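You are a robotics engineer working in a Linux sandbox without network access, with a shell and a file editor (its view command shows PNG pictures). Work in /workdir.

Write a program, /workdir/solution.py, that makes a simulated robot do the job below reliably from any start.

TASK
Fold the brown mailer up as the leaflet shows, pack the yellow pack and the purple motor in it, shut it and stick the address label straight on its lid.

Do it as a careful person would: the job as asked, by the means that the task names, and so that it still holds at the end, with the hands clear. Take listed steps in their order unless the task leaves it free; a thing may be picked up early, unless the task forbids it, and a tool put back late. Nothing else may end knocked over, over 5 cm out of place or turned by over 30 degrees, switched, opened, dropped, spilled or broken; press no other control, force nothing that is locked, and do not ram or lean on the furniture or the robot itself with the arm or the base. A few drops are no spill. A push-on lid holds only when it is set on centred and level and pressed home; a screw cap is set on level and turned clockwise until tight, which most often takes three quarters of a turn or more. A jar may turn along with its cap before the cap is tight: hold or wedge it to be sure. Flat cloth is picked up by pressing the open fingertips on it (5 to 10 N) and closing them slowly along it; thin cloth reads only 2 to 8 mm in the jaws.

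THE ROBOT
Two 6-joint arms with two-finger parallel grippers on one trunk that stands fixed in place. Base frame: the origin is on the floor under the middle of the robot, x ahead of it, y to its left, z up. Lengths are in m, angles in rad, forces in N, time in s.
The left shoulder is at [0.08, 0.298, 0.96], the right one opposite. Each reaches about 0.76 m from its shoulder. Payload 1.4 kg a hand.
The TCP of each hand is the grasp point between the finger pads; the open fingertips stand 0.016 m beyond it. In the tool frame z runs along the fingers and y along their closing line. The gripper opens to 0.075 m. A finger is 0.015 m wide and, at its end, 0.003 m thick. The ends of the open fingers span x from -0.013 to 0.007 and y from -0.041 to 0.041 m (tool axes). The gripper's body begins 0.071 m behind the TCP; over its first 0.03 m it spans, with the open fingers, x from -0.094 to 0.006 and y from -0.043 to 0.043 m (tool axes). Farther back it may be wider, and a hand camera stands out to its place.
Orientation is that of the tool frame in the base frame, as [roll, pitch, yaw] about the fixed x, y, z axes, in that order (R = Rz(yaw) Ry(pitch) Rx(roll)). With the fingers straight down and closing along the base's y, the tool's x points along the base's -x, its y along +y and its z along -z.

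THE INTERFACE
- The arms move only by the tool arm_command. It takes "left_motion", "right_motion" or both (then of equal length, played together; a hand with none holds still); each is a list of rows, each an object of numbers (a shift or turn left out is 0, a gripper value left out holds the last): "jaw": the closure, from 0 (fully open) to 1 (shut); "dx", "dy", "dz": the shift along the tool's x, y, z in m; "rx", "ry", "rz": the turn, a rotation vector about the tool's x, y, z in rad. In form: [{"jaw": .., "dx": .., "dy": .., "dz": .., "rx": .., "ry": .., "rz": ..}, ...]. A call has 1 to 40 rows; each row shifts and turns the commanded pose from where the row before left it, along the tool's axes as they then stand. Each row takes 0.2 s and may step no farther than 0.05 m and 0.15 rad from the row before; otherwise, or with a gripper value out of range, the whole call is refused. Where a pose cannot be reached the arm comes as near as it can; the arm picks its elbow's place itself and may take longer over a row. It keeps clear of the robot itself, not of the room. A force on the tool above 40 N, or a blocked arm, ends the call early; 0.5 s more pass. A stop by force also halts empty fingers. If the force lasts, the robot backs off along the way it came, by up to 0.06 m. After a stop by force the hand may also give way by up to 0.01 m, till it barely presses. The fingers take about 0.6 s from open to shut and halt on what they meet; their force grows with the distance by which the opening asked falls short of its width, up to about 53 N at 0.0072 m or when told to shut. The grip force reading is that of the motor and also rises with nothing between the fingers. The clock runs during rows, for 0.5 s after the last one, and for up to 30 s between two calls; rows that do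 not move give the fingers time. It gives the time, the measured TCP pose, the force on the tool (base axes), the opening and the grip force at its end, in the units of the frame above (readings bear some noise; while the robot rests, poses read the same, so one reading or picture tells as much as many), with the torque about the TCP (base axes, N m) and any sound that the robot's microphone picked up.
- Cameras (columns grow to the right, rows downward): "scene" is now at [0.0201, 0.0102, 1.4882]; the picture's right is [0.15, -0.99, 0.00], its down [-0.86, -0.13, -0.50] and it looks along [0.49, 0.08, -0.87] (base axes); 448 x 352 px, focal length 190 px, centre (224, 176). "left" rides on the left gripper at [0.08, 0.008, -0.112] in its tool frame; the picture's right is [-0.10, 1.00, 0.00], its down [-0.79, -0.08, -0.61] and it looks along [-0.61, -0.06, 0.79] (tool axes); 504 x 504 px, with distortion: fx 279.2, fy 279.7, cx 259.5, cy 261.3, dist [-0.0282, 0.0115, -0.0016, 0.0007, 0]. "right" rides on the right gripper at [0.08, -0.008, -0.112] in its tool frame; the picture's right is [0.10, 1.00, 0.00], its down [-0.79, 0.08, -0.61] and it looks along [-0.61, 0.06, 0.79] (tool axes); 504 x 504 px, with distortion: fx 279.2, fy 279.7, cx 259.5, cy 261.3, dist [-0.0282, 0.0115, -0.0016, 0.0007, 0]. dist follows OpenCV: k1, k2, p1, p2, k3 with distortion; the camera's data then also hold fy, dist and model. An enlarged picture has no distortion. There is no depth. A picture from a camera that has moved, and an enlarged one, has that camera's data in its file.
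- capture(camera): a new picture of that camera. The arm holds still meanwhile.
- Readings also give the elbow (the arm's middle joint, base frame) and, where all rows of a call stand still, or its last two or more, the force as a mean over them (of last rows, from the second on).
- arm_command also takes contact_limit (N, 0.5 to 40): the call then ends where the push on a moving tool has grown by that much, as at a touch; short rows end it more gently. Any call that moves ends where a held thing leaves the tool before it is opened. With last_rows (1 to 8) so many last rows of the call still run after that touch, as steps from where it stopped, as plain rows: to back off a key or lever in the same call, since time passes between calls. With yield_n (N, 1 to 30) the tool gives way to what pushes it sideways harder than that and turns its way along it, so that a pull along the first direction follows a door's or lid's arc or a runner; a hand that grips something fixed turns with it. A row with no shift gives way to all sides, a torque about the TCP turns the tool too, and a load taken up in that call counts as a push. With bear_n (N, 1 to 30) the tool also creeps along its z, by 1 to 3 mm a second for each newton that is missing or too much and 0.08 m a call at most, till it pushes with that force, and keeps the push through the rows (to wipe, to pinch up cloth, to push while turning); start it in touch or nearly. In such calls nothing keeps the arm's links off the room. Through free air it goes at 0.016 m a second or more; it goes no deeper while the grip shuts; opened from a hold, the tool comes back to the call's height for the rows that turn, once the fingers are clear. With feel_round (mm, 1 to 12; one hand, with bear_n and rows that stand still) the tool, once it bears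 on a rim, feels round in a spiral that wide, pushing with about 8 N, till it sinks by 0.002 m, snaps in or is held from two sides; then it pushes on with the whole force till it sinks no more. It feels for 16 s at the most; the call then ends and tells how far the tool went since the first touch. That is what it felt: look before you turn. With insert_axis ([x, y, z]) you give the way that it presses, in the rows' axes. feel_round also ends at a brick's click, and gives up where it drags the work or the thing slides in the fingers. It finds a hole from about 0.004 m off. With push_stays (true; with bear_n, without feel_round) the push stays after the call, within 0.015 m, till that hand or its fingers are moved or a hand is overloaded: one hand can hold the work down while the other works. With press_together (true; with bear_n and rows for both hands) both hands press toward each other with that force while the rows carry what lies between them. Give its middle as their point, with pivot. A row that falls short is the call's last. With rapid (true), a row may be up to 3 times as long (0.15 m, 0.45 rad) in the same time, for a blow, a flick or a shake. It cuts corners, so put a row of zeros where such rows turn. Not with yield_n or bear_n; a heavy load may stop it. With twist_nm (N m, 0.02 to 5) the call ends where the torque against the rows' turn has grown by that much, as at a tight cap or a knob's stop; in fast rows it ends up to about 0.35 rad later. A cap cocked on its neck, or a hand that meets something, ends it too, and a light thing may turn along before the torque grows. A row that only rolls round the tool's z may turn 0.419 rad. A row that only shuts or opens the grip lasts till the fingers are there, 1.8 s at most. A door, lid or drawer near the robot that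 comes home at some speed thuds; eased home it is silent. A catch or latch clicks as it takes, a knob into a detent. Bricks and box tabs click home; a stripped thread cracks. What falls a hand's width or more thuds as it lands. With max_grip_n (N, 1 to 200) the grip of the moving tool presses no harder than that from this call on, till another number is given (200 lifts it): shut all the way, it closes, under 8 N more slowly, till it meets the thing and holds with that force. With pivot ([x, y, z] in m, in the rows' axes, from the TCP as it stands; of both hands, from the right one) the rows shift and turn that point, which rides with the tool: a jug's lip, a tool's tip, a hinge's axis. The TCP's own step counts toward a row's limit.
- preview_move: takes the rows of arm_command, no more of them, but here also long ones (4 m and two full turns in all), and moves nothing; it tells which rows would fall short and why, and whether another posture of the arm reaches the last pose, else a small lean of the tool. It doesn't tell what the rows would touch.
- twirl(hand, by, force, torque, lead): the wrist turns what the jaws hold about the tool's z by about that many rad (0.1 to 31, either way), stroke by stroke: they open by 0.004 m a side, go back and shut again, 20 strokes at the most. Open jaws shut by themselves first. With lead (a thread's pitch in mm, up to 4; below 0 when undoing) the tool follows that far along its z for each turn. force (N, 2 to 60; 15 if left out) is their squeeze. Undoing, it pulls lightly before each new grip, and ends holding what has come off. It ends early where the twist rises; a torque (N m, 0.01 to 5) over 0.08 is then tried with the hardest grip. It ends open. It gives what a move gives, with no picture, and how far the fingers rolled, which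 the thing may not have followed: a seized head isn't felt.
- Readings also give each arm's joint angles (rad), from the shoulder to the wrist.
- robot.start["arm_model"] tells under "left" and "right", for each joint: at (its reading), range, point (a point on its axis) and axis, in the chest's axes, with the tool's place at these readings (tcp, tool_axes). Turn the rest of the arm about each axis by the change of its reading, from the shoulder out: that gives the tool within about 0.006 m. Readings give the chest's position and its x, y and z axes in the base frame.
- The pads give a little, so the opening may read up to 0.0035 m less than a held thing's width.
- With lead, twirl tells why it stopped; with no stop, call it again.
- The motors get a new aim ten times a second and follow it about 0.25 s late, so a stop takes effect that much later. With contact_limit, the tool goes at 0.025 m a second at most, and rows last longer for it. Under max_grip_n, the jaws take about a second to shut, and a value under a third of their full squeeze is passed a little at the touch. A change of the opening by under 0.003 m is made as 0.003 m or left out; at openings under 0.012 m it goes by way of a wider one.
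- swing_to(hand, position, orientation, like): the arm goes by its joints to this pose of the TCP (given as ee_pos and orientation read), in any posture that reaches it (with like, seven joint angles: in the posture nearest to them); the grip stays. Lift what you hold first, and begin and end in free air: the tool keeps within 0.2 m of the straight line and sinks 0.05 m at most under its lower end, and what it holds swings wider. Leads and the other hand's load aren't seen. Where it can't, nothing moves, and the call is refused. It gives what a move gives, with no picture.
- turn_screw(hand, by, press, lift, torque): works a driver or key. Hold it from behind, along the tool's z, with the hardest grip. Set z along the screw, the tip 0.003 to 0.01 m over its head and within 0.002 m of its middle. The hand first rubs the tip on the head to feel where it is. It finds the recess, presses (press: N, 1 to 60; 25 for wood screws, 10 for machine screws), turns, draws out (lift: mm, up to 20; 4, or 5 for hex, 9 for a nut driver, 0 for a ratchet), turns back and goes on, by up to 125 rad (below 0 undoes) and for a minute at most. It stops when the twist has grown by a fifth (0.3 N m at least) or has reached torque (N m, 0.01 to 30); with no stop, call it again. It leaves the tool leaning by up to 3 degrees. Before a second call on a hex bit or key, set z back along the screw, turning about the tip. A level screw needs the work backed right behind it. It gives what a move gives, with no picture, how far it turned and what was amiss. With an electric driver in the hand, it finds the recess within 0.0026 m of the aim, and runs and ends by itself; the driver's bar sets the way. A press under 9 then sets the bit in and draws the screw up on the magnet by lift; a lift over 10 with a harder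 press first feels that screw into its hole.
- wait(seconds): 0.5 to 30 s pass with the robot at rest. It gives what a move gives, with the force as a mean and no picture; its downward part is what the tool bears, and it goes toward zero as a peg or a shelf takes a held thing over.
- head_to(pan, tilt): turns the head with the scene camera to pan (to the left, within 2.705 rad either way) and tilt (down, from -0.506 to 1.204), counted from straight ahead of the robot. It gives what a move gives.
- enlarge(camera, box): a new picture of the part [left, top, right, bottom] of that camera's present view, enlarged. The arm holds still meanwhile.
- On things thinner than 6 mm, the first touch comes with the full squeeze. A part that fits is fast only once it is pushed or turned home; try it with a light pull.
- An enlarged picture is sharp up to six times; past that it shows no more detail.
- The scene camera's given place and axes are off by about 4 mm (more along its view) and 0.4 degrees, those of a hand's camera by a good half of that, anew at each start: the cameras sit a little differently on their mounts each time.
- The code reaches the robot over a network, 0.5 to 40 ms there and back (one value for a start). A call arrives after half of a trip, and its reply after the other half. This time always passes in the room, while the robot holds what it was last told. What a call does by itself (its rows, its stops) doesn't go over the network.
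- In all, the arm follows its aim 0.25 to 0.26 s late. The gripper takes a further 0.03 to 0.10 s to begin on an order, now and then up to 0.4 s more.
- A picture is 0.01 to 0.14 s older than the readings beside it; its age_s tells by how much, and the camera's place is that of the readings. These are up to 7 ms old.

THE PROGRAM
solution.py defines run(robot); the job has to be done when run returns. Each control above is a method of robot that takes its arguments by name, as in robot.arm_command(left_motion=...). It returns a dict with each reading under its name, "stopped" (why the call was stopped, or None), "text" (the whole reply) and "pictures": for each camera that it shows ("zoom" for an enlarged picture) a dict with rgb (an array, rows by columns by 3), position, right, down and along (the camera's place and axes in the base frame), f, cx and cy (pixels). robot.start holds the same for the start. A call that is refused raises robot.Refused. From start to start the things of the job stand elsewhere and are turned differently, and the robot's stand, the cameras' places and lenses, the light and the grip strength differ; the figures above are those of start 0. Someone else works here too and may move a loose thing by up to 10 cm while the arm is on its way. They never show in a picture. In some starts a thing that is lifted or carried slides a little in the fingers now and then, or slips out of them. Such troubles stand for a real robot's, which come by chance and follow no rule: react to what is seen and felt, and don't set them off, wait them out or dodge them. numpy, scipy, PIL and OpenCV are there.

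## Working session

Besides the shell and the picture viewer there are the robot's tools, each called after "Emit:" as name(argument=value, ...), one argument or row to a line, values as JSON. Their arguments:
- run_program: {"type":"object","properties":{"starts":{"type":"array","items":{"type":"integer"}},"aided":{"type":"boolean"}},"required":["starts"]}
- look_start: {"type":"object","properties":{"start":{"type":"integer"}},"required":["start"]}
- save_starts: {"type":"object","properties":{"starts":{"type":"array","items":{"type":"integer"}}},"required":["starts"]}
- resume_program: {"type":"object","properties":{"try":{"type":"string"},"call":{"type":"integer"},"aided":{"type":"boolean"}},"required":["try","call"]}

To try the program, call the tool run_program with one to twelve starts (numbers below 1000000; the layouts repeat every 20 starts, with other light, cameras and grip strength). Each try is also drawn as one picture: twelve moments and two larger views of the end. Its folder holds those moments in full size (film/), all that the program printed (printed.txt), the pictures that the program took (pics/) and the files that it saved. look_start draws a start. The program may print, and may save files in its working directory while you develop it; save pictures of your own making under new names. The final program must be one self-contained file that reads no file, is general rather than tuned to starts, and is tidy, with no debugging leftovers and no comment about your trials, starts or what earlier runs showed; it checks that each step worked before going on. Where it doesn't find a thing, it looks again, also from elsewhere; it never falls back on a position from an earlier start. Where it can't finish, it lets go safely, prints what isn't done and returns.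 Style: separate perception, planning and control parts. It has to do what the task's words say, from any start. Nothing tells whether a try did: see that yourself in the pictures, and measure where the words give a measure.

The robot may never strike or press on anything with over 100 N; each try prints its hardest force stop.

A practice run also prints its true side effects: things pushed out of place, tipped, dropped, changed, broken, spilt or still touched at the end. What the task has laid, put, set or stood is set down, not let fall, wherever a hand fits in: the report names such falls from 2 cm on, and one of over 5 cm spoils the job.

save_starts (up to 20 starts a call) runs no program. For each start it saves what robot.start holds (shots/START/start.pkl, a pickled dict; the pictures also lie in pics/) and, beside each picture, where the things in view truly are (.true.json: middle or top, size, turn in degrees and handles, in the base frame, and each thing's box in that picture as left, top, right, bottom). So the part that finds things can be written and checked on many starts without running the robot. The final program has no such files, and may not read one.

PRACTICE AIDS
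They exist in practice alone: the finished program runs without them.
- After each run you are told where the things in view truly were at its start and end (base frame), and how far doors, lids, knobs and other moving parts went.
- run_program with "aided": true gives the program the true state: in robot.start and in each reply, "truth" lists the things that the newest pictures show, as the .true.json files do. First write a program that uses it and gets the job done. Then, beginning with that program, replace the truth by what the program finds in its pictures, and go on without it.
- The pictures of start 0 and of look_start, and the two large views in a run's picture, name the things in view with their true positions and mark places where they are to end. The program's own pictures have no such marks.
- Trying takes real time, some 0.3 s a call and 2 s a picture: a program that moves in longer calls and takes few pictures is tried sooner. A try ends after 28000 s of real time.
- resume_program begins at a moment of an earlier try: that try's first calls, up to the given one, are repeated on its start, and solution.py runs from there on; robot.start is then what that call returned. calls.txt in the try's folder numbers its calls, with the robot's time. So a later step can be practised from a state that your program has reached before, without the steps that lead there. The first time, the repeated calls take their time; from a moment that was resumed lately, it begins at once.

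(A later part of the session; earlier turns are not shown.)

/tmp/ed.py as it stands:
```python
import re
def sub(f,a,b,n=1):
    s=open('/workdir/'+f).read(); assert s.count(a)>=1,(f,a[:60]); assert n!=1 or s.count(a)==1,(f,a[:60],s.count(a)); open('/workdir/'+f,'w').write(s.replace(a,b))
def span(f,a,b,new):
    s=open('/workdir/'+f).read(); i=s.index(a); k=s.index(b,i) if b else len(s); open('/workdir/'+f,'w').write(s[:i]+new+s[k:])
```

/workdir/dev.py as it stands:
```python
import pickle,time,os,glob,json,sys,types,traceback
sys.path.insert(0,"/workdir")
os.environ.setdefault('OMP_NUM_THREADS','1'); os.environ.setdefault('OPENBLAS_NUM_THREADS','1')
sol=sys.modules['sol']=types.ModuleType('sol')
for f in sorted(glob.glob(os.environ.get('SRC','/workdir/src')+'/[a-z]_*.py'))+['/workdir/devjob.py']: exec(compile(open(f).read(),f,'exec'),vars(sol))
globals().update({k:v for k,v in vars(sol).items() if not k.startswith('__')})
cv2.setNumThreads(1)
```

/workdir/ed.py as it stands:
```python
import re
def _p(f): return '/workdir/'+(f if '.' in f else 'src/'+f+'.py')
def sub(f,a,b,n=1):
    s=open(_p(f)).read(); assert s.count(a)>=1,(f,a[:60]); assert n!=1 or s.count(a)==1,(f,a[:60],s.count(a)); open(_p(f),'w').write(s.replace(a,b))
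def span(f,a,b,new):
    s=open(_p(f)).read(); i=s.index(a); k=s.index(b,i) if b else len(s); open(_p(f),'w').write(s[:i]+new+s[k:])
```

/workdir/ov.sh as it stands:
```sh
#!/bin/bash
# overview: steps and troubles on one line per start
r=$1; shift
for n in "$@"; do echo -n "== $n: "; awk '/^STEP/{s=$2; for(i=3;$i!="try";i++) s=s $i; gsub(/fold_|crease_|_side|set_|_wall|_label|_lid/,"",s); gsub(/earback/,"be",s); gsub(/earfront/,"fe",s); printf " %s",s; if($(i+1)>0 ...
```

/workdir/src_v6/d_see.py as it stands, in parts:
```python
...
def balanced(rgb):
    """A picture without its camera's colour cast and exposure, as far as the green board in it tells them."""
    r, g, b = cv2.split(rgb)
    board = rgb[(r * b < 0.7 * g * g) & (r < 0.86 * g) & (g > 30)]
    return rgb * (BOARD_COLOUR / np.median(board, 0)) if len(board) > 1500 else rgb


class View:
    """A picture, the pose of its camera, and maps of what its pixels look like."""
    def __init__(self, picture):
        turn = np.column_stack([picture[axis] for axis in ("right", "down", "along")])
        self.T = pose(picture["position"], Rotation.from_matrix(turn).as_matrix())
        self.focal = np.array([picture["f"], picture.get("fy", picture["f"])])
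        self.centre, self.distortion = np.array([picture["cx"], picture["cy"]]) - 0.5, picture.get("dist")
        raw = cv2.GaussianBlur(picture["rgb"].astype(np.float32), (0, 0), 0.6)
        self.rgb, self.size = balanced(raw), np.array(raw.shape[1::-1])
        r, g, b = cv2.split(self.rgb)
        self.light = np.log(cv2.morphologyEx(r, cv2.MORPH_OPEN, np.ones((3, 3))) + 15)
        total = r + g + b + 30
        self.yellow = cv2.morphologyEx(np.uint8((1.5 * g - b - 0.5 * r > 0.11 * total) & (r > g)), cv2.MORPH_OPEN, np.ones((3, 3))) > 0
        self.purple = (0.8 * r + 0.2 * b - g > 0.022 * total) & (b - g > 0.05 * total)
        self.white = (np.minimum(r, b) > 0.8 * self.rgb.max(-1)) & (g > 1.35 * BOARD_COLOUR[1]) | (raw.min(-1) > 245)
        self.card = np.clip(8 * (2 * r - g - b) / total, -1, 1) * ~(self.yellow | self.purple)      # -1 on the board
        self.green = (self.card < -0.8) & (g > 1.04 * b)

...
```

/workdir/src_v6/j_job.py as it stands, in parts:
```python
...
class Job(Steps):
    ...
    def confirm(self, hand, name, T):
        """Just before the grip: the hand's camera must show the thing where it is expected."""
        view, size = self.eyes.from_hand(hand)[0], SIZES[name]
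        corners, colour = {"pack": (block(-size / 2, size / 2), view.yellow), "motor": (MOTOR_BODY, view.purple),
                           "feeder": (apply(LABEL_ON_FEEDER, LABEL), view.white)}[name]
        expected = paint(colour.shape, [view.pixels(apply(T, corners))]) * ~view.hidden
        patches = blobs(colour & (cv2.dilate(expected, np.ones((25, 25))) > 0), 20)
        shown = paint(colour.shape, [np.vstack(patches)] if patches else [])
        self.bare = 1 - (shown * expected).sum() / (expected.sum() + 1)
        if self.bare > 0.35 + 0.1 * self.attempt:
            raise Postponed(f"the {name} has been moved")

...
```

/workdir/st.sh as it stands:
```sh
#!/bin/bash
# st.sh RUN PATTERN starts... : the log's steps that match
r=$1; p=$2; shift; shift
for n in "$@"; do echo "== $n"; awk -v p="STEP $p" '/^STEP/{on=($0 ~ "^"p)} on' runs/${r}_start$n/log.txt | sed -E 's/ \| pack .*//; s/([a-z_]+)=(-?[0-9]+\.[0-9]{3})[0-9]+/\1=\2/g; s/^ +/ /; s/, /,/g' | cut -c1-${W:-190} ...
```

```bash
cd /workdir && python - <<'E'
from ed import *
sub('d_see','''    board = rgb[(r * b < 0.7 * g * g) & (r < 0.86 * g) & (g > 30)]
    return rgb * (BOARD_COLOUR / np.median(board, 0)) if len(board) > 1500 else rgb
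''','''    board = rgb[(r * b < 0.7 * g * g) & (r < 0.86 * g) & (g > 30)]
    gain = BOARD_COLOUR / (np.median(board, 0) if len(board) > 1500 else BOARD_COLOUR)
    tinted = np.clip((262 - g[..., None]) / 70, 0, 1)       # the highlights come out white under any cast
    return rgb * gain[1] * (gain / gain[1]) ** tinted
''')
sub('d_see','''        raw = cv2.GaussianBlur(picture["rgb"].astype(np.float32), (0, 0), 0.6)
        self.rgb, self.size = balanced(raw), np.array(raw.shape[1::-1])
''','''        self.rgb = balanced(cv2.GaussianBlur(picture["rgb"].astype(np.float32), (0, 0), 0.6))
        self.size = np.array(self.rgb.shape[1::-1])
''')
sub('d_see',' & (g > 1.35 * BOARD_COLOUR[1]) | (raw.min(-1) > 245)',' & (g > 1.35 * BOARD_COLOUR[1])')
sub('d_see','np.minimum(r, b) > 0.8 * self.rgb.max(-1)','np.minimum(r, b) > 0.81 * self.rgb.max(-1)')
sub('j_job','if self.bare > 0.35 + 0.1 * self.attempt:','if self.bare > 0.5 + 0.1 * self.attempt:')
E
cat t10.py; cat it.py; ./ov.sh 085 30002 30009 30019 20910 20607 8198 30026 21213 30011
```

```text
from it import *
O=[]
for a in sys.argv[1:]:
    d,p=a.split(':'); p=int(p)
    d='runs/'+d; M=sorted(glob.glob(d+'/mark_*')); j=pickle.load(open(([m for m in M if int(m.split('_')[-2])>=p]+M[-1:])[0],'rb')); v,truth=view_of(j,d+'/p_%03d.pkl'%p)
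    m=np.dstack([(v.purple|v.yellow)*255,v.white*255,(v.card+1)*100])
    O.append(np.vstack([cv2.resize(np.uint8(x.clip(0,255)),(448,352)) for x in(v.rgb,m)]))
cv2.imwrite('v/a.png',np.hstack(O)[...,::-1])
exec(open('/workdir/dev.py').read())
import re
os.environ['DRY']='1'
def view_of(j,f):
    p,reading,truth,a=load_pic(f); j.hands.reading=reading; v=View(p); v.T=v.T@j.eyes.mount; return j.eyes._masked(v),truth
if __name__=='__main__':
  R={}
  for d in sorted(sum([glob.glob(f'runs/{r}_*') for r in sys.argv[1:]],[])):
    L=open(d+'/log.txt').read(); M=sorted(glob.glob(d+'/mark_*'))
    if not M: continue
    ps=[(int(p),k) for k,p in re.findall(r'(look|close) p(\d+)',L)]; ps=[(p+1,'over') for p,k in ps[:1]]+[x for x in ps if x[1]=='close' or re.search(r'look p%d .*IN'%x[0],L)][:8]
    for p,kind in ps:
        m=[m for m in M if int(m.split('_')[-2])>=p-(kind=='close')*3]
        if not m: continue
        j=pickle.load(open(m[0],'rb')); v,truth=view_of(j,d+'/p_%03d.pkl'%p); S=from_truth(truth)
        if j.scene.angles['lid']>30: continue
        for n in S.blocks:
            t=S.blocks[n][0]
            if not v.shows(v.pixels(t[None,:3,3]),25)[0] or (n=='feeder' and kind=='look'): continue
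            ins=j.scene.holds(n); ok=j.find(n,v); T=j.W@j.scene.blocks[n][0]; e=np.linalg.norm((T-t)[:2,3])*1e3; y=abs((deg(yaw_of(T@inv(t)))+90)%(180 if n=='pack' else 360)-90)
            R.setdefault((n,kind,bool(ins)),[]).append((e,y) if ok else (99,99))
            if not ok or e>9 or y>8: print(d[5:],p,kind,n,ok,'%.0f %.0f'%(e,y))
  for k,x in sorted(R.items()): print(k,len(x),np.median(x,0).round(1),np.percentile(x,90,axis=0).round(1))
== 30002:  begin~ begin~ begin front back[no room to fold the back wall] back#1@127~ back#1@141 back68 beL~ beL beL#1@210 begin#1@230[the jaws missed the front wall] begin#2@249[the jaws missed the front wall] begin#3@268[the jaws missed the front wall] begin#4@287 => STOP ('begin', ()) t=697 cpu=268
== 30009:  begin front back back68 beL~ beL beR~ beR feL feR back87 rollL~ rollL seatL rollR seatL seatR packpack~ packpack packmotor wingL wingR~ wingR wingR#1@456 wingR#2@468 wingR#3@480 wingR#4@492 => STOP ('fold_wing', ('R',)) t=1155 cpu=388
== 30019:  begin front back~ back back68 beL~ beL beR feL feR back87 rollL~ rollL seatL rollR~ rollR seatL seatR packpack~ packpack packpack#1@354 packmotor wingL wingR tuck~ tuck shut stick smooth => DONE ('smooth_label', ()) t=1203 cpu=392
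== 20910:  begin front back~ back back68 beL~ beL beR~ beR feL feR back87 rollL~ rollL seatL rollR~ rollR seatL seatR rollL#1@379~ rollL#1@393 seatL seatR rollL#2@434 seatL seatR packpack packmotor wingL wingR~ wingR tuck~ tuck shut stick smooth => DONE ('smooth_label', ()) t=1410 cpu=474
== 20607:  begin front back back68 beL~ beL beR~ beR feL feR back87 rollL seatL flatten_wingR~ flatten_wingR rollR~ rollR seatL seatR packpack~ packpack packmotor wingL wingR tuck~ tuck shut stick smooth => DONE ('smooth_label', ()) t=1188 cpu=363
== 8198:  begin front back back68 beL beR~ beR feL feR bend_wingR back87 rollL seatL flatten_wingR rollR~ rollR seatL seatR packpack~ packpack packmotor wingL wingR~ wingR tuck~ tuck shut stick stick#1@524 smooth => DONE ('smooth_label', ()) t=1258 cpu=355
== 30026:  begin front back back68 beL~ beL beR~ beR feL feR bend_wingL rollL seatL flatten_wingR rollR~ rollR seatL seatR packpack~ packpack packmotor wingL wingR tuck~ tuck shut~ shut stick smooth => DONE ('smooth_label', ()) t=1223 cpu=372
== 21213:  begin front back back68 beL~ beL beR feL feR bend_wingL back87 rollL~ rollL seatL flatten_wingR~ flatten_wingR rollR~ rollR seatL seatR~ seatR packpack packmotor wingL wingR tuck~ tuck shut~ shut stick smooth => DONE ('smooth_label', ()) t=1267 cpu=412
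== 30011:  begin front back back68 beL beR~ beR feL feR back87 rollL seatL rollR~ rollR seatL seatR packpack~ packpack[the pack has been moved] packpack[the pack has been moved] packpack[the pack has been moved] packpack#1@377 packmotor wingL wingR tuck~ tuck shut~ shut stick stick#1@524[the feeder is not in sight] stick#2@544[the feeder is not in sight] stick#3@564[the feeder is not in sight] stick#4@584 => STOP ('stick_label', ()) t=1154 cpu=362
```

```bash
cd /workdir && W=230 ./st.sh 085 '(begin|crease|set_back|fold_ear)' 30002 | head -120
```

```text
== 30002
STEP begin try 0 call 62 t=88
 plan raise the front wall right scoop_u=-0.066 tilt=9 u=-0.062 flip=-0.545 skew=11.3 hold_u=-0.066 hold_v=0.078 hold_heading=321 hold_tilt=15.7 room -82 cost 16605 3s 
 plan turn the blank left edge=4.71 pivot_u=-0.000 pivot_v=0.062 swing=-80 follow=0.874 heading=226 tilt=12.2 roll=48.7 hold_heading=415 hold_tilt=25.6 room 7 cost 44 7s 
 1 c65 l o0 e[1,-1,2] F[1,0,0] r o0 e[1,2,4] F[0,0,1] | 449 72 43.0
 2 c66 l o0 e[-5,4,-2] F[-1,1,0] r o0 e[-2,-1,-2] F[-4,-2,8] | 448 72 43.0
 10 c67 l o0 e[-23,-1,0] F[0,0,4] r o0 e[0,-3,-1] F[4,3,0] | 455 73 31.0
 11 c68 l o0 e[-4,-2,-5] F[-1,-1,-1] r o0 e[0,-3,-4] F[6,4,-1] | 455 73 31.0
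 TROUBLE Postponed 
 look p75 448 74 30.6 front=-4 feL=-4 
STEP begin try 0 call 76 t=122
 plan raise the front wall right scoop_u=-0.066 tilt=7 u=-0.062 flip=0.037 skew=-13.2 hold_u=-0.066 hold_v=0.094 hold_heading=406 hold_tilt=-30.7 room -12 cost 110 7s 
 plan turn the blank left edge=9.72 pivot_u=-0.012 pivot_v=0.079 swing=-48.6 follow=0.51 heading=286 tilt=32.6 roll=43.9 hold_heading=-6.13 hold_tilt=43 room 10 cost 48 8s 
 1 c79 l o0 e[-1,0,2] F[-2,0,1] r o0 e[0,1,4] F[0,1,0] | 455 73 31.0
 2 c80 l o0 e[-5,2,-2] F[0,0,2] r o0 e[-1,-2,0] F[0,-1,8] | 455 73 31.0
 10 c81 l o0 e[-1,3,-2] F[-4,3,1] r o0 e[1,-2,3] F[0,-1,-1] | 458 68 27.0
 11 c82 l o0 e[-1,4,-6] F[4,-2,0] r o0 e[2,0,-2] F[0,0,0] | 458 68 27.0
 TROUBLE Postponed 
 look p89 449 69 26.5 front=-6 feL=-5 
STEP begin try 0 call 90 t=168
 plan raise the front wall right scoop_u=-0.066 tilt=8.63 u=-0.062 flip=0.695 skew=-12.9 hold_u=-0.066 hold_v=0.096 hold_heading=402 hold_tilt=-21.3 room 3 cost 21 7s 
 3 c93 r o59 e[0,3,2] F[0,0,0] l o60 e[0,3,-1] F[-1,0,20] | 458 68 27.0
 5 c94 r o59 e[0,2,0] F[-5,0,7] l o60 e[0,3,-1] F[-1,1,21] | 458 68 27.0
 8 c95 r o60 e[-1,3,0] F[0,-7,5] l o60 e[-1,2,-1] F[-1,3,21] | 458 68 27.0
 14 c96 r o59 e[-19,35,-10] F[1,0,0] l o60 e[-1,2,-1] F[-2,3,19] | 458 68 27.0
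 18 c97 r o59 e[0,-1,0] F[4,2,3] l o60 e[-1,2,-1] F[-2,2,20] | 458 68 27.0
 20 c98 r o60 e[-1,2,0] F[4,-4,0] l o60 e[-1,2,-1] F[-1,2,21] | 458 68 27.0
 26 c99 r o40 e[-4,5,-8] F[3,0,0] l o60 e[-1,2,-1] F[-2,2,20] | 458 68 27.0 tip=55 front=8 back=55
 27 c100 r o20 e[2,-5,-4] F[4,2,-1] l o60 e[-1,3,-1] F[-2,1,17] | 458 68 27.0 tip=60 front=6 back=58
 28 c102 r o2 e[-1,0,-3] F[0,-1,0] l o60 e[-1,3,-1] F[-2,1,14] | 458 68 27.0 tip=59 front=22 back=57
 29 c104 r o2 e[-4,4,-2] F[0,-3,-2] l o60 e[0,3,-1] F[-1,1,15] | 458 68 26.0 tip=80 front=11 back=78
 32 c105 r o2 e[-3,2,-1] F[1,1,1] l o60 e[-2,-1,-3] F[0,-1,-1] | 458 68 26.0 tip=59 front=16 back=59
 37 c108 r o2 e[0,-4,-2] F[0,-1,1] l o20 e[-2,0,-3] F[0,0,-1] | 459 66 27.0 front=92 back=37
 40 c109 r o50 e[0,0,-1] F[4,2,0] l o20 e[-2,0,-3] F[0,1,0] | 458 63 28.0 tip=31 front=47 back=36
 look p111 450 59 29.0 front=45 back=40 
STEP crease_front try 0 call 112 t=228
 plan fold the front wall right u=0.058 follow=0.228 hold_u=0.051 hold_v=0.042 heading=14.4 tilt=24.5 roll=-279 hold_heading=319 hold_tilt=41.2 room 11 cost 41 7s 
 3 c115 r o0 e[3,0,0] F[0,0,1] l o40 e[-5,5,-2] F[0,1,22] | 460 58 29.0 front=46 back=34
 10 c117 r o0 e[-6,-3,-3] F[4,-6,7] l o40 e[-5,4,-2] F[-1,2,22] | 459 59 29.0 front=145 back=34 feL=-23 feR=-23
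 17 c118 r o0 e[1,-1,-4] F[2,1,0] l o40 e[0,1,-5] F[1,-3,-2] | 459 59 29.0 front=86 back=34 feL=-10 feR=-10
 look p120 449 60 29.2 front=84 back=38 feL=-9 feR=-9 
STEP crease_back try 0 call 121 t=270
 plan fold the back wall left first_u=0.07 last_u=0.006 first_v=0.17 last_v=0.16 follow=0.131 hold_u=0.141 heading=267 tilt=48.6 roll=146 hold_heading=-7.66 hold_tilt=47.3 last_heading=332 last_tilt=28.6 last_roll=-8.35 room -32 c
 plan fold the back wall left first_u=0.068 last_u=0 first_v=0.165 last_v=0.163 follow=0.116 hold_u=0.192 heading=267 tilt=53.5 roll=216 hold_heading=63.4 hold_tilt=38.1 last_heading=323 last_tilt=26.9 last_roll=19.8 room -4 cost 
 TROUBLE NoRoom no room to fold the back wall
 look p126 449 60 29.2 front=84 back=38 feL=-9 feR=-10 
STEP crease_back try 1 call 127 t=302
 plan fold the back wall right first_u=0.052 last_u=0.051 first_v=0.165 last_v=0.2 follow=0.5 hold_u=0.185 heading=2.12 tilt=70 roll=-279 hold_heading=422 hold_tilt=15.4 last_heading=27.5 last_tilt=26.8 last_roll=-235 room -38 cos
 plan fold the back wall left first_u=0.079 last_u=0.018 first_v=0.17 last_v=0.199 follow=0.383 hold_u=0.195 heading=362 tilt=59.5 roll=63.2 hold_heading=53.1 hold_tilt=28.8 last_heading=272 last_tilt=21.8 last_roll=178 room 0 cos
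 plan move the mailer right u=-0.028 skew=-10.6 flip=0.29 room 19 cost 8 2s 
 1 c130 r o56 e[3,-1,5] F[4,2,0] | 459 59 29.0 front=86 back=34 feL=-10 feR=-10
 2 c132 r o2 e[1,-1,2] F[-1,-1,2] | 460 58 29.0 front=85 back=34 feL=-10 feR=-10
 7 c133 r o2 e[0,1,2] F[1,0,0] | 473 59 -30.0 front=85 back=34 feL=-10 feR=-10
 9 c134 r o56 e[-1,-1,-2] F[-1,0,-1] | 473 59 -30.0 front=85 back=34 feL=-10 feR=-10
 TROUBLE Postponed 
 look p140 464 59 -30.3 front=84 back=33 feL=-9 feR=-7 
STEP crease_back try 1 call 141 t=348
 plan fold the back wall left first_u=0.087 last_u=0 first_v=0.188 last_v=0.193 follow=0.092 hold_u=0.195 heading=317 tilt=49.6 roll=226 hold_heading=105 hold_tilt=46 last_heading=306 last_tilt=40.9 last_roll=173 room 7 cost 58 14
 3 c144 l o0 e[1,1,2] F[-1,0,0] r o72 e[-5,-4,0] F[-2,1,22] | 472 59 -30.0 front=85 back=34 feR=-10
 13 c145 l o0 e[-4,0,6] F[1,4,12] r o72 e[-5,-4,0] F[-2,0,23] | 469 56 -29.0 front=85 back=140 beL=-6 feR=-10 beR=-6
 bear c147 l o0 e[-6,-2,2] F[2,2,12] r o72 e[-5,-4,0] F[-1,0,23] | 469 56 -29.0 front=85 back=146 beL=-20 feR=-10 beR=-20
 bear c149 l o0 e[-6,-3,0] F[2,1,12] r o72 e[-5,-4,0] F[-2,0,23] | 469 56 -29.0 front=84 back=148 beL=-27 feR=-10 beR=-27
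 bear c151 l o0 e[-7,-3,-1] F[1,2,13] r o72 e[-5,-4,0] F[-2,1,23] | 469 56 -29.0 front=83 back=149 beL=-29 feR=-10 beR=-29
 bear c153 l o0 e[-7,-3,-1] F[2,2,12] r o72 e[-5,-4,0] F[-3,0,22] | 469 56 -29.0 front=83 back=149 beL=-30 feR=-10 beR=-30
 bear c155 l o0 e[-7,-3,-1] F[0,2,14] r o72 e[-5,-4,0] F[-1,0,22] | 469 56 -29.0 front=82 back=149 beL=-31 feR=-10 beR=-31
 23 c156 l o0 e[2,-1,-1] F[0,-1,1] r o72 e[-1,2,-1] F[-5,0,1] | 464 54 -27.0 front=82 back=89 beL=-15 feR=-10 beR=-15
 look p158 459 57 -28.4 front=77 back=90 feL=-13 beL=-7 outerL=-23 feR=-6 beR=-14 ERR [ 3.  2. -1.]
STEP set_back_wall 68 try 0 call 159 t=408
 plan set the back wall's lean right hold_u=0.050 hold_skew=-11.1 hold_flip=0.403 u=0.1 heading=103 tilt=63.7 roll=-121 room 19 cost 14 5s 
 1 c162 r o0 e[-2,-1,5] F[-1,0,0] l o36 e[1,-3,4] F[0,0,0] | 464 54 -27.0 front=82 back=89 feL=-10 beL=-15 feR=-10
 2 c164 r o0 e[-2,-1,5] F[-2,0,0] l o2 e[1,-3,4] F[1,-1,1] | 466 53 -28.0 front=78 back=88 feL=-10 beL=-15 feR=-10
 3 c165 r o0 e[-2,-1,5] F[0,-1,0] l o3 e[-1,-4,4] F[-3,2,11] | 466 52 -28.0 front=88 back=88 feL=-10 beL=-15 feR=-10
 5 c167 r o0 e[-1,1,2] F[-2,-2,-1] l o2 e[1,-3,4] F[1,1,12] | 466 52 -28.0 front=89 back=67 feL=-10 beL=-15 beR=-15
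 11 c168 r o0 e[2,1,-2] F[1,1,0] l o35 e[-1,2,-3] F[1,-2,-1] | 467 55 -28.0 front=80 back=69 feL=-10 feR=-10 beR=-15
 look p170 459 58 -28.9 front=76 back=69 feL=-11 beL=-11 outerL=-23 feR=-7 beR=-14 
STEP fold_ear back L try 0 call 171 t=442
 plan fold the back_earL left hold_u=0.031 hold_skew=2.68 hold_flip=-0.856 heading=348 tilt=39.8 roll=285 last_heading=403 last_tilt=48 last_roll=283 turn_at=56.5 v=0.066 room -7 cost 156 15s 
 plan fold the back_earL left hold_u=0.028 hold_skew=30.9 hold_flip=-0.968 heading=355 tilt=41.5 roll=296 last_heading=432 last_tilt=48 last_roll=296 turn_at=51.9 v=0.068 room 10 cost 20 22s ELSEWHERE 449 78 -82.7 fro
 plan move the mailer right u=-0.028 skew=-3.79 flip=-0.931 room 19 cost 4 2s 
 1 c174 r o36 e[1,0,4] F[1,0,1] | 467 55 -28.0 front=80 back=68 feL=-10 beL=-15 feR=-10
 2 c176 r o2 e[0,0,2] F[0,-1,0] | 470 57 -29.0 front=76 back=69 feL=-10 beL=-15 feR=-10
 3 c177 r o2 e[0,-2,-2] F[0,0,-2] | 468 55 -29.0 front=75 back=69 feL=-10 beL=-15 feR=-10
 4 c178 r o2 e[1,0,2] F[0,0,0] | 470 67 -46.0 front=72 back=69 feL=-10 beL=-15 feR=-10
 5 c179 r o2 e[0,-1,2] F[1,-2,-1] | 466 73 -64.0 front=72 back=70 feL=-10 beL=-14 feR=-10
 6 c180 r o2 e[0,-1,1] F[-2,-5,0] | 458 75 -82.0 front=72 back=70 feL=-10 beL=-14 feR=-10
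 7 c181 r o2 e[0,0,4] F[0,-1,1] | 458 76 -82.0 front=75 back=70 feL=-10 beL=-14 feR=-10
 8 c182 r o35 e[1,1,3] F[0,0,0] | 458 76 -82.0 front=75 back=70 feL=-10 beL=-14 feR=-10
 9 c183 r o35 e[0,-2,-2] F[0,0,-1] | 458 76 -82.0 front=75 back=70 feL=-10 beL=-14 feR=-10
 TROUBLE Postponed 
 look p189 450 76 -82.6 front=74 back=69 feL=-9 beL=-14 feR=-7 beR=-15 
STEP fold_ear back L try 0 call 190 t=496
 plan fold the back_earL left hold_u=0.038 hold_skew=23.9 hold_flip=-0.712 heading=-13.9 tilt=53.5 roll=-123 last_heading=32.8 last_tilt=47.1 last_roll=-18.3 turn_at=60.6 v=0.069 room 9 cost 15 11s 
 1 c193 l o0 e[-3,0,0] F[-1,0,0] r o36 e[0,-2,2] F[-1,-1,1] | 458 76 -82.0 front=75 back=70 beL=-14 feR=-10 beR=-15
 2 c195 l o0 e[-3,0,0] F[0,0,0] r o3 e[1,-2,2] F[-1,0,0] | 459 76 -82.0 front=74 back=70 beL=-14 feR=-10 beR=-15
 3 c196 l o0 e[-3,0,0] F[-1,0,0] r o3 e[3,-2,3] F[-2,-2,12] | 459 74 -83.0 front=88 back=70 beL=-14 feR=-10 beR=-15
 4 c197 l o0 e[-2,5,-2] F[3,2,1] r o3 e[2,-2,3] F[-1,0,13] | 459 74 -83.0 front=88 back=70 beL=-14 feR=-10
 5 c198 l o0 e[-9,-2,-2] F[3,1,-1] r o3 e[2,-2,3] F[0,-2,15] | 458 74 -83.0 front=88 back=75 feL=-10 beL=15 feR=-10
 8 c199 l o0 e[-8,-6,-1] F[3,2,-2] r o3 e[2,-2,3] F[0,-1,14] | 458 74 -83.0 front=88 back=75 feL=-10 beL=43 feR=-10
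 11 c200 l o0 e[-9,-5,-1] F[1,1,-2] r o3 e[2,-2,3] F[0,-1,14] | 458 74 -83.0 front=88 back=72 feL=-10 beL=60 feR=-10
 14 c201 l o0 e[-7,-4,-1] F[0,2,-3] r o3 e[2,-2,3] F[0,-1,14] | 458 74 -83.0 front=88 back=67 feL=-10 beL=73 feR=-10
 17 c202 l o0 e[-7,-4,0] F[-1,2,-2] r o3 e[2,-2,3] F[0,-1,15] | 458 74 -83.0 front=89 back=55 feL=-10 beL=93 feR=-10
 20 c203 l o0 e[-6,-5,0] F[-1,1,-1] r o3 e[2,-2,3] F[0,-1,15] | 459 74 -83.0 front=88 back=41 feL=-10 beL=113 feR=-10
 22 c205 l o0 e[-2,-1,3] F[-2,0,1] r o3 e[2,-2,3] F[-1,-1,13] | 459 74 -83.0 front=88 back=20 feL=-10 beL=122 feR=-10
 28 c206 l o0 e[-2,-1,-2] F[2,0,-2] r o3 e[2,-2,3] F[-1,-1,15] | 459 74 -83.0 front=88 back=34 feL=-10 beL=67 feR=-10
 32 c207 l o0 e[-1,-1,-2] F[0,1,-1] r o36 e[2,1,0] F[1,1,-1] | 459 74 -83.0 front=75 back=35 feL=-10 beL=67 feR=-10
 look p209 450 75 -82.8 front=75 back=38 feL=-8 beL=66 feR=-8 beR=-14 innerR=-4 
STEP fold_ear back L try 1 call 210 t=540
 plan fold the back_earL left hold_u=0.048 hold_skew=14.4 hold_flip=-0.486 heading=33.8 tilt=48.6 roll=-67.9 last_heading=30.8 last_tilt=47.7 last_roll=-35.7 turn_at=60.8 v=0.066 room 16 cost 7 11s 
 1 c213 l o0 e[-4,1,3] F[0,-1,0] r o36 e[-3,0,2] F[-1,-2,0] | 459 74 -83.0 front=75 back=35 feL=-10 beL=67 feR=-10 beR=-5
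 2 c215 l o0 e[-4,1,3] F[-1,0,-1] r o3 e[-1,0,2] F[1,-1,0] | 458 74 -83.0 front=74 back=36 feL=-10 beL=67 feR=-10 beR=-4
 3 c216 l o0 e[-4,1,3] F[1,0,1] r o3 e[0,0,3] F[-2,-3,11] | 457 74 -83.0 front=88 back=36 feL=-10 beL=67 feR=-10 beR=-5
 4 c217 l o0 e[-2,0,3] F[-1,0,1] r o3 e[0,0,3] F[-1,-1,10] | 457 74 -83.0 front=88 back=36 feL=-10 beL=67 feR=-10
 5 c218 l o0 e[-3,-4,3] F[1,0,-2] r o3 e[0,0,3] F[0,0,12] | 457 74 -83.0 front=88 back=36 feL=-10 beL=67 feR=-10
 8 c219 l o0 e[-5,-7,3] F[0,1,-2] r o3 e[0,0,3] F[0,-1,12] | 457 74 -83.0 front=88 back=36 feL=-10 beL=67 feR=-10
 11 c220 l o0 e[-2,-6,5] F[-2,0,1] r o3 e[0,0,3] F[-1,-1,12] | 457 74 -83.0 front=88 back=36 feL=-10 beL=67 feR=-10
 14 c221 l o0 e[0,-4,6] F[-3,0,-1] r o3 e[0,0,3] F[-1,-1,12] | 457 74 -83.0 front=88 back=33 feL=-10 beL=72 feR=-10
 16 c222 l o0 e[3,-4,9] F[-1,1,2] r o3 e[0,0,3] F[1,-1,13] | 457 74 -83.0 front=88 back=19 feL=-10 beL=82 feR=-10
 18 c223 l o0 e[7,-2,12] F[-1,0,1] r o3 e[0,0,3] F[-1,0,11] | 457 74 -83.0 front=88 back=9 feL=-10 beL=87 feR=-10
 20 c225 l o0 e[10,-1,13] F[-1,1,3] r o3 e[0,0,3] F[-1,0,12] | 457 74 -83.0 front=88 feL=-10 beL=91 feR=-10
 26 c226 l o0 e[0,2,-1] F[2,0,-1] r o3 e[0,0,3] F[-1,-1,13] | 457 74 -83.0 front=88 back=12 feL=-10 beL=67 feR=-10
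```

```bash
cd /workdir && grep -n "def " src/i_steps.py | cut -c1-140; sed -n 1,135p src/i_steps.py
```

```text
7:    def plan(self, what, script_of, ranges_of, dislike=None, hands=HANDS, movable=True):
11:        def best(elsewhere):
28:    def perform(self, script):
51:    def home_bearing(self, hand):
56:    def stance(self, hand, prefix="", tilt=(0, 48)):
61:    def pin(self, hand, tilt=(-35, 48)):
66:    def gape(self):
70:    def arrived(self, hand, within, otherwise):
71:        def check():
76:    def gripped(self, hand, what):
77:        def check():
83:    def raise_front(self, top=77):
90:        def tipped(tip, front):
93:        def script_of(hand, scoop_u, tilt, u, flip, skew, hold_u, hold_v, hold_heading, hold_tilt):
94:            def scoop(tip, squeeze=0.0, depth=0.0, leant=0.0, opening=0.06):
98:            def bending(tip, angle, force=(0, 0, 0)):
152:    def press_flat(self, script, work, hold, force, panel="base"):
162:    def sweep(self, script, name, at, angles, away, dwell, or_else=lambda angle: ()):
176:    def crease_front(self, top=144):
181:        def script_of(hand, u, heading, tilt, roll, follow, hold_u, hold_v, hold_heading, hold_tilt):
182:            def at(angle, load=0.0):
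199:    def crease_back(self, top=147):
205:        def script_of(hand, first_u, last_u, first_v, last_v, follow, heading, tilt, roll, hold_u, hold_heading, hold_tilt, **last):
206:            def at(angle, load=0.0, slid=0.0):
239:    def bear_on(self, hand, w, wall, torque=0.82):
252:    def hold_front(self, script, work, hold_u, hold_skew, hold_flip, upright=88):
266:        def release(front=scene.angles["front"], **angles):
274:    def fold_ear(self, wall, tag, top=156):
283:        def script_of(hand, v, heading, tilt, roll, last_heading, last_tilt, last_roll, turn_at, **hold):
284:            def at(angle, load=0.0):
302:    def set_back_wall(self, goal):
309:        def script_of(hand, u, heading, tilt, roll, **hold):
310:            def at(angle, push=0.0):
327:    def flatten_wing(self, tag):
332:        def script_of(hand, slant, flip, **hold):
333:            def at(angle, opening=0.0):
351:    def roll_side(self, tag):
362:        def script_of(hand, v, lean, first_lean, first_across, across, **hold):
363:            def bent(outer, over):
366:            def pushed(outer, over, load=1.0):
372:            def straddled(over, gap, tilt, lever):
378:            def cupped(outer, load=1.0):
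383:            def stand_up():
399:            def stand_up_again():
404:            def roll_over():
434:    def stroke_home(self, hand, tag, home, inward):
449:    def clicked(self, tag):
454:    def seat_side(self, tag):
458:        def script_of(hand, v, tilt, flip):
475:    def turn_blank(self):
479:        def turning(pivot_u, pivot_v, swing, **_):
482:        def script_of(hand, edge, pivot_u, pivot_v, swing, heading, tilt, roll, follow, hold_heading, hold_tilt):
483:            def at(share, away=0.0):
506:    def carry(self, move):
510:        def script_of(hand, u, skew, flip):
511:            def holding(share, lift=0.0):
533:    def move_item(self, name, goal, turns, inside):
538:        def script_of(hand, quarter, tilt, lean, turn, about):
543:            def holding(frame, lean, spare):
588:    def took(self, script, name, width):
594:    def nudge(self, name):
600:        def script_of(hand, flip, tilt):
615:    def park(self, name):
626:    def pack(self, name):
642:    def fold_tuck(self, top=92):
647:        def script_of(hand, u, slant, flip, reach):
648:            def at(angle, load=0.0):
670:    def fold_wing(self, tag, top=165):
677:        def script_of(hand, v, heading, tilt, roll, last_heading, last_tilt, last_roll, turn_at, **hold):
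678:            def at(angle, load=0.0):
693:    def shut_lid(self, bent=116):
699:        def script_of(hand, u, across, flip, first_lean):
700:            def tool(lean, opening, direction):
704:            def astride(lid, tuck, load=1.0, lever=0.038):
711:            def pressing(lid, turn, opening, force):
738:    def stick_label(self):
746:        def script_of(hand, u, slant, skew, flip, last_slant, hold_heading, hold_tilt):
747:            def holding(frame, slant, lift=0.0, ahead=0.0):
784:    def smooth_label(self):
789:        def script_of(hand, tilt, flip):


# ======================================================================================
# The job, step by step
# ======================================================================================
class Steps:
    def plan(self, what, script_of, ranges_of, dislike=None, hands=HANDS, movable=True):
        """The script for a piece of work, with the working hand and the values that leave the most room.

        Where it is much easier with the mailer elsewhere, the mailer is taken there instead."""
        def best(elsewhere):
            plans = [Plan(self.arms, self.scene, script_of, hand, ranges_of(hand), dislike, self.attempt,
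                          self.hints.get((what, hand, self.attempt)), elsewhere) for hand in hands]
            self.hints.update({(what, plan.hand, self.attempt): plan.values for plan in plans})
            return self.chosen(what, min(plans, key=lambda plan: plan.cost), elsewhere)

        here = best(False)
        if movable and here.room < 0.008 + 0.004 * self.attempt and self.relocations[what, self.attempt] < 1 + 2 * (here.room < 0):
            there = best(True)
            if there.cost < 0.7 * here.cost and there.room > -0.002:
                self.relocations[what, self.attempt] += 1
                self.carry(there.move)
                raise Postponed
        if here.room < -0.002 - 0.0015 * self.attempt:
            raise NoRoom("no room to " + what)
        return script_of(here.hand, **here.values)

    def perform(self, script):
        self.script = script
        self.hands.sounds.clear()
        self.hands.travel(script.stages[0].ways, self.scene, script.stages[0].load)
        self.check_unmoved()
        legs = []
        stages = [stage for stage in script.stages[1:] if stage.step]
        for stage in stages:
            if stage.free:
                self.hands.travel({hand: w for hand, w in stage.ways.items() if w is not self.hands.way[hand]}, stage.scene, stage.load)
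                continue
            legs.append((stage.ways, stage.step))
            if stage.pause is not None or stage.settle or stage is stages[-1]:
                self.hands.follow(legs, **({"max_grip_n": stage.grip} if stage.grip else {}))
                legs, self.scene = [], stage.scene
                if stage.settle:
                    self.hands.settle(script.hand)
                if stage.pause:
                    self.hands.wait(stage.pause)
                self.note(stage)
                if stage.check:
                    stage.check()

    def home_bearing(self, hand):
        """The direction from the mailer to an arm's foot, in the mailer's frame."""
        u, v, _ = apply(inv(self.scene.box), self.arms[hand].base)
        return np.degrees(np.arctan2(v, u))

    def stance(self, hand, prefix="", tilt=(0, 48)):
        """Ranges of heading, tilt and roll that suit an arm."""
        home = self.home_bearing(hand)
        return {prefix + "heading": (home + 50, home + 310), prefix + "tilt": tilt, prefix + "roll": (home - 125, home + 125)}

    def pin(self, hand, tilt=(-35, 48)):
        """Ranges of heading and tilt for the hand that holds the card down while this one works."""
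        home = self.home_bearing(other_than(hand))
        return {"hold_heading": (home + 55, home + 305), "hold_tilt": tilt}

    def gape(self):
        """How wide the jaws come round the front wall, whose place is less sure while the blank can tip."""
        return 0.036 if "back" in self.done else 0.056

    def arrived(self, hand, within, otherwise):
        def check():
            if np.linalg.norm(self.hands.miss(hand)) > within:
                raise Trouble(otherwise)
        return check

    def gripped(self, hand, what):
        def check():
            if self.hands.opening(hand) < 0.0012:
                raise Trouble(f"the jaws missed the {what}")
        return check

    # ---- front and back wall ---------------------------------------------------------
    def raise_front(self, top=77):
        """Pins the back wall and lifts the front edge with a pad: once, to leave it clear of the board, and once more,
        until the wall slides into the jaws. Then bends both creases far enough for a finger to get under the walls."""
        scene = self.scene.laid_flat()
        forward, start, kink = scene.box[:3, 1], max(scene.angles["back"], 0), max(scene.angles["front"], 0)
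        flat, rest = start < 6 and kink < 15, 38

        def tipped(tip, front):
            return scene.but(scene.box @ turn_about(BACK_CREASE, -X * rad(tip)), back=tip, front=front)

        def script_of(hand, scoop_u, tilt, u, flip, skew, hold_u, hold_v, hold_heading, hold_tilt):
            def scoop(tip, squeeze=0.0, depth=0.0, leant=0.0, opening=0.06):
                R = scene.box[:3, :3] @ rot(vec(rad(tilt), 0, 0)) @ aim(180, leant * skew, 90 + 90 * np.sign(flip))
                return scooping(tipped(tip, 0 if flat else kink), scoop_u, R, opening, squeeze, min(tip / 8, 1.4, squeeze), depth)

            def bending(tip, angle, force=(0, 0, 0)):
                then = tipped(tip, angle)
                return pinching(then.panel("front"), place, 90 + skew, flip).pushing(then.box[:3, :3] @ force), None, then

            place = vec(u, -0.094, 0)
            hold = straddling(scene.box, hold_u, hold_v + 0.032 * abs(cos(hold_heading)), hold_heading, hold_tilt)
            s = Script(hand, tipped(start, kink), ["front", "front_earL", "front_earR"])
            first, depth = (0, 0) if flat else (start, 0.01)
            before = scoop(first, 0, depth).moved(-0.009 * forward)
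            self.press_flat(s, before.moved(0.03 * Z), hold, 20, "back")
            s.add(before.moved(0.002 * Z), step=0.012)
            s.ways[hand].room = np.abs(scene.on_board(apply(scene.box, vec(scoop_u, -0.1255, 0))) + 0.001) + (-0.007 if flat else PLENTY)
            if flat:
                s.via(before.pushing(-8 * Z), pause=0, check=lambda: self.hands.touch_down(hand))
                s.via(before.pushing(-3 * Z))
                s.via(scoop(0).pushing(forward - 4 * Z), step=0.004)
                s.via(scoop(0).pushing(7 * forward - 5 * Z), hold.pushing(-20 * Z - 3 * forward), pause=0)
                for tip in (0, 1, 4, 10, 20):
                    s.add(scoop(tip, 7), None, tipped(tip, 0), step=0.012, weighed=tip == 10)
                s.add(scoop(34, 7), None, tipped(34, 0), step=0.012, pause=0)
                s.via(scoop(20, 3), step=0.03)
                s.via(scoop(14).moved(-0.012 * forward))
                s.via(before.moved(0.001 * Z), None, tipped(0, 0))
                s.via(before.pushing(-3 * Z), pause=0)
                s.via(scoop(0).pushing(3 * forward - 3 * Z), step=0.004)
            s.via(scoop(first, 6, depth), step=0.004, pause=0)
            for tip in np.linspace(first, max(40 - kink, first), 5):
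                s.via(scoop(tip, 6, depth, np.interp(tip, [first + 10, first + 60], [0, 0.8])), step=0.015)
            last = max(56 - kink, first)
            s.add(scoop(last, 4, 0.016, 0.75, 0.04), None, tipped(last, kink), step=0.012, pause=0)
            s.add(bending(58, 24)[0].opened(0.02), hold.pushing(-16 * Z), tipped(58, 24), step=0.012, pause=0)
            s.via(*bending(58, 24), pause=0.5, check=self.gripped(hand, "front wall"))
            s.add(*bending(top, 16, 2.4 * Z), step=0.03, pause=6)
            s.via(*bending(55, 22), step=0.03)
            s.via(None, hold)
            s.add(None, hold.backed(0.02), pause=0)
            s.via(None, self.aside(other_than(hand)), free=True)
            s.via(*bending(40, 42), step=0.03)
```

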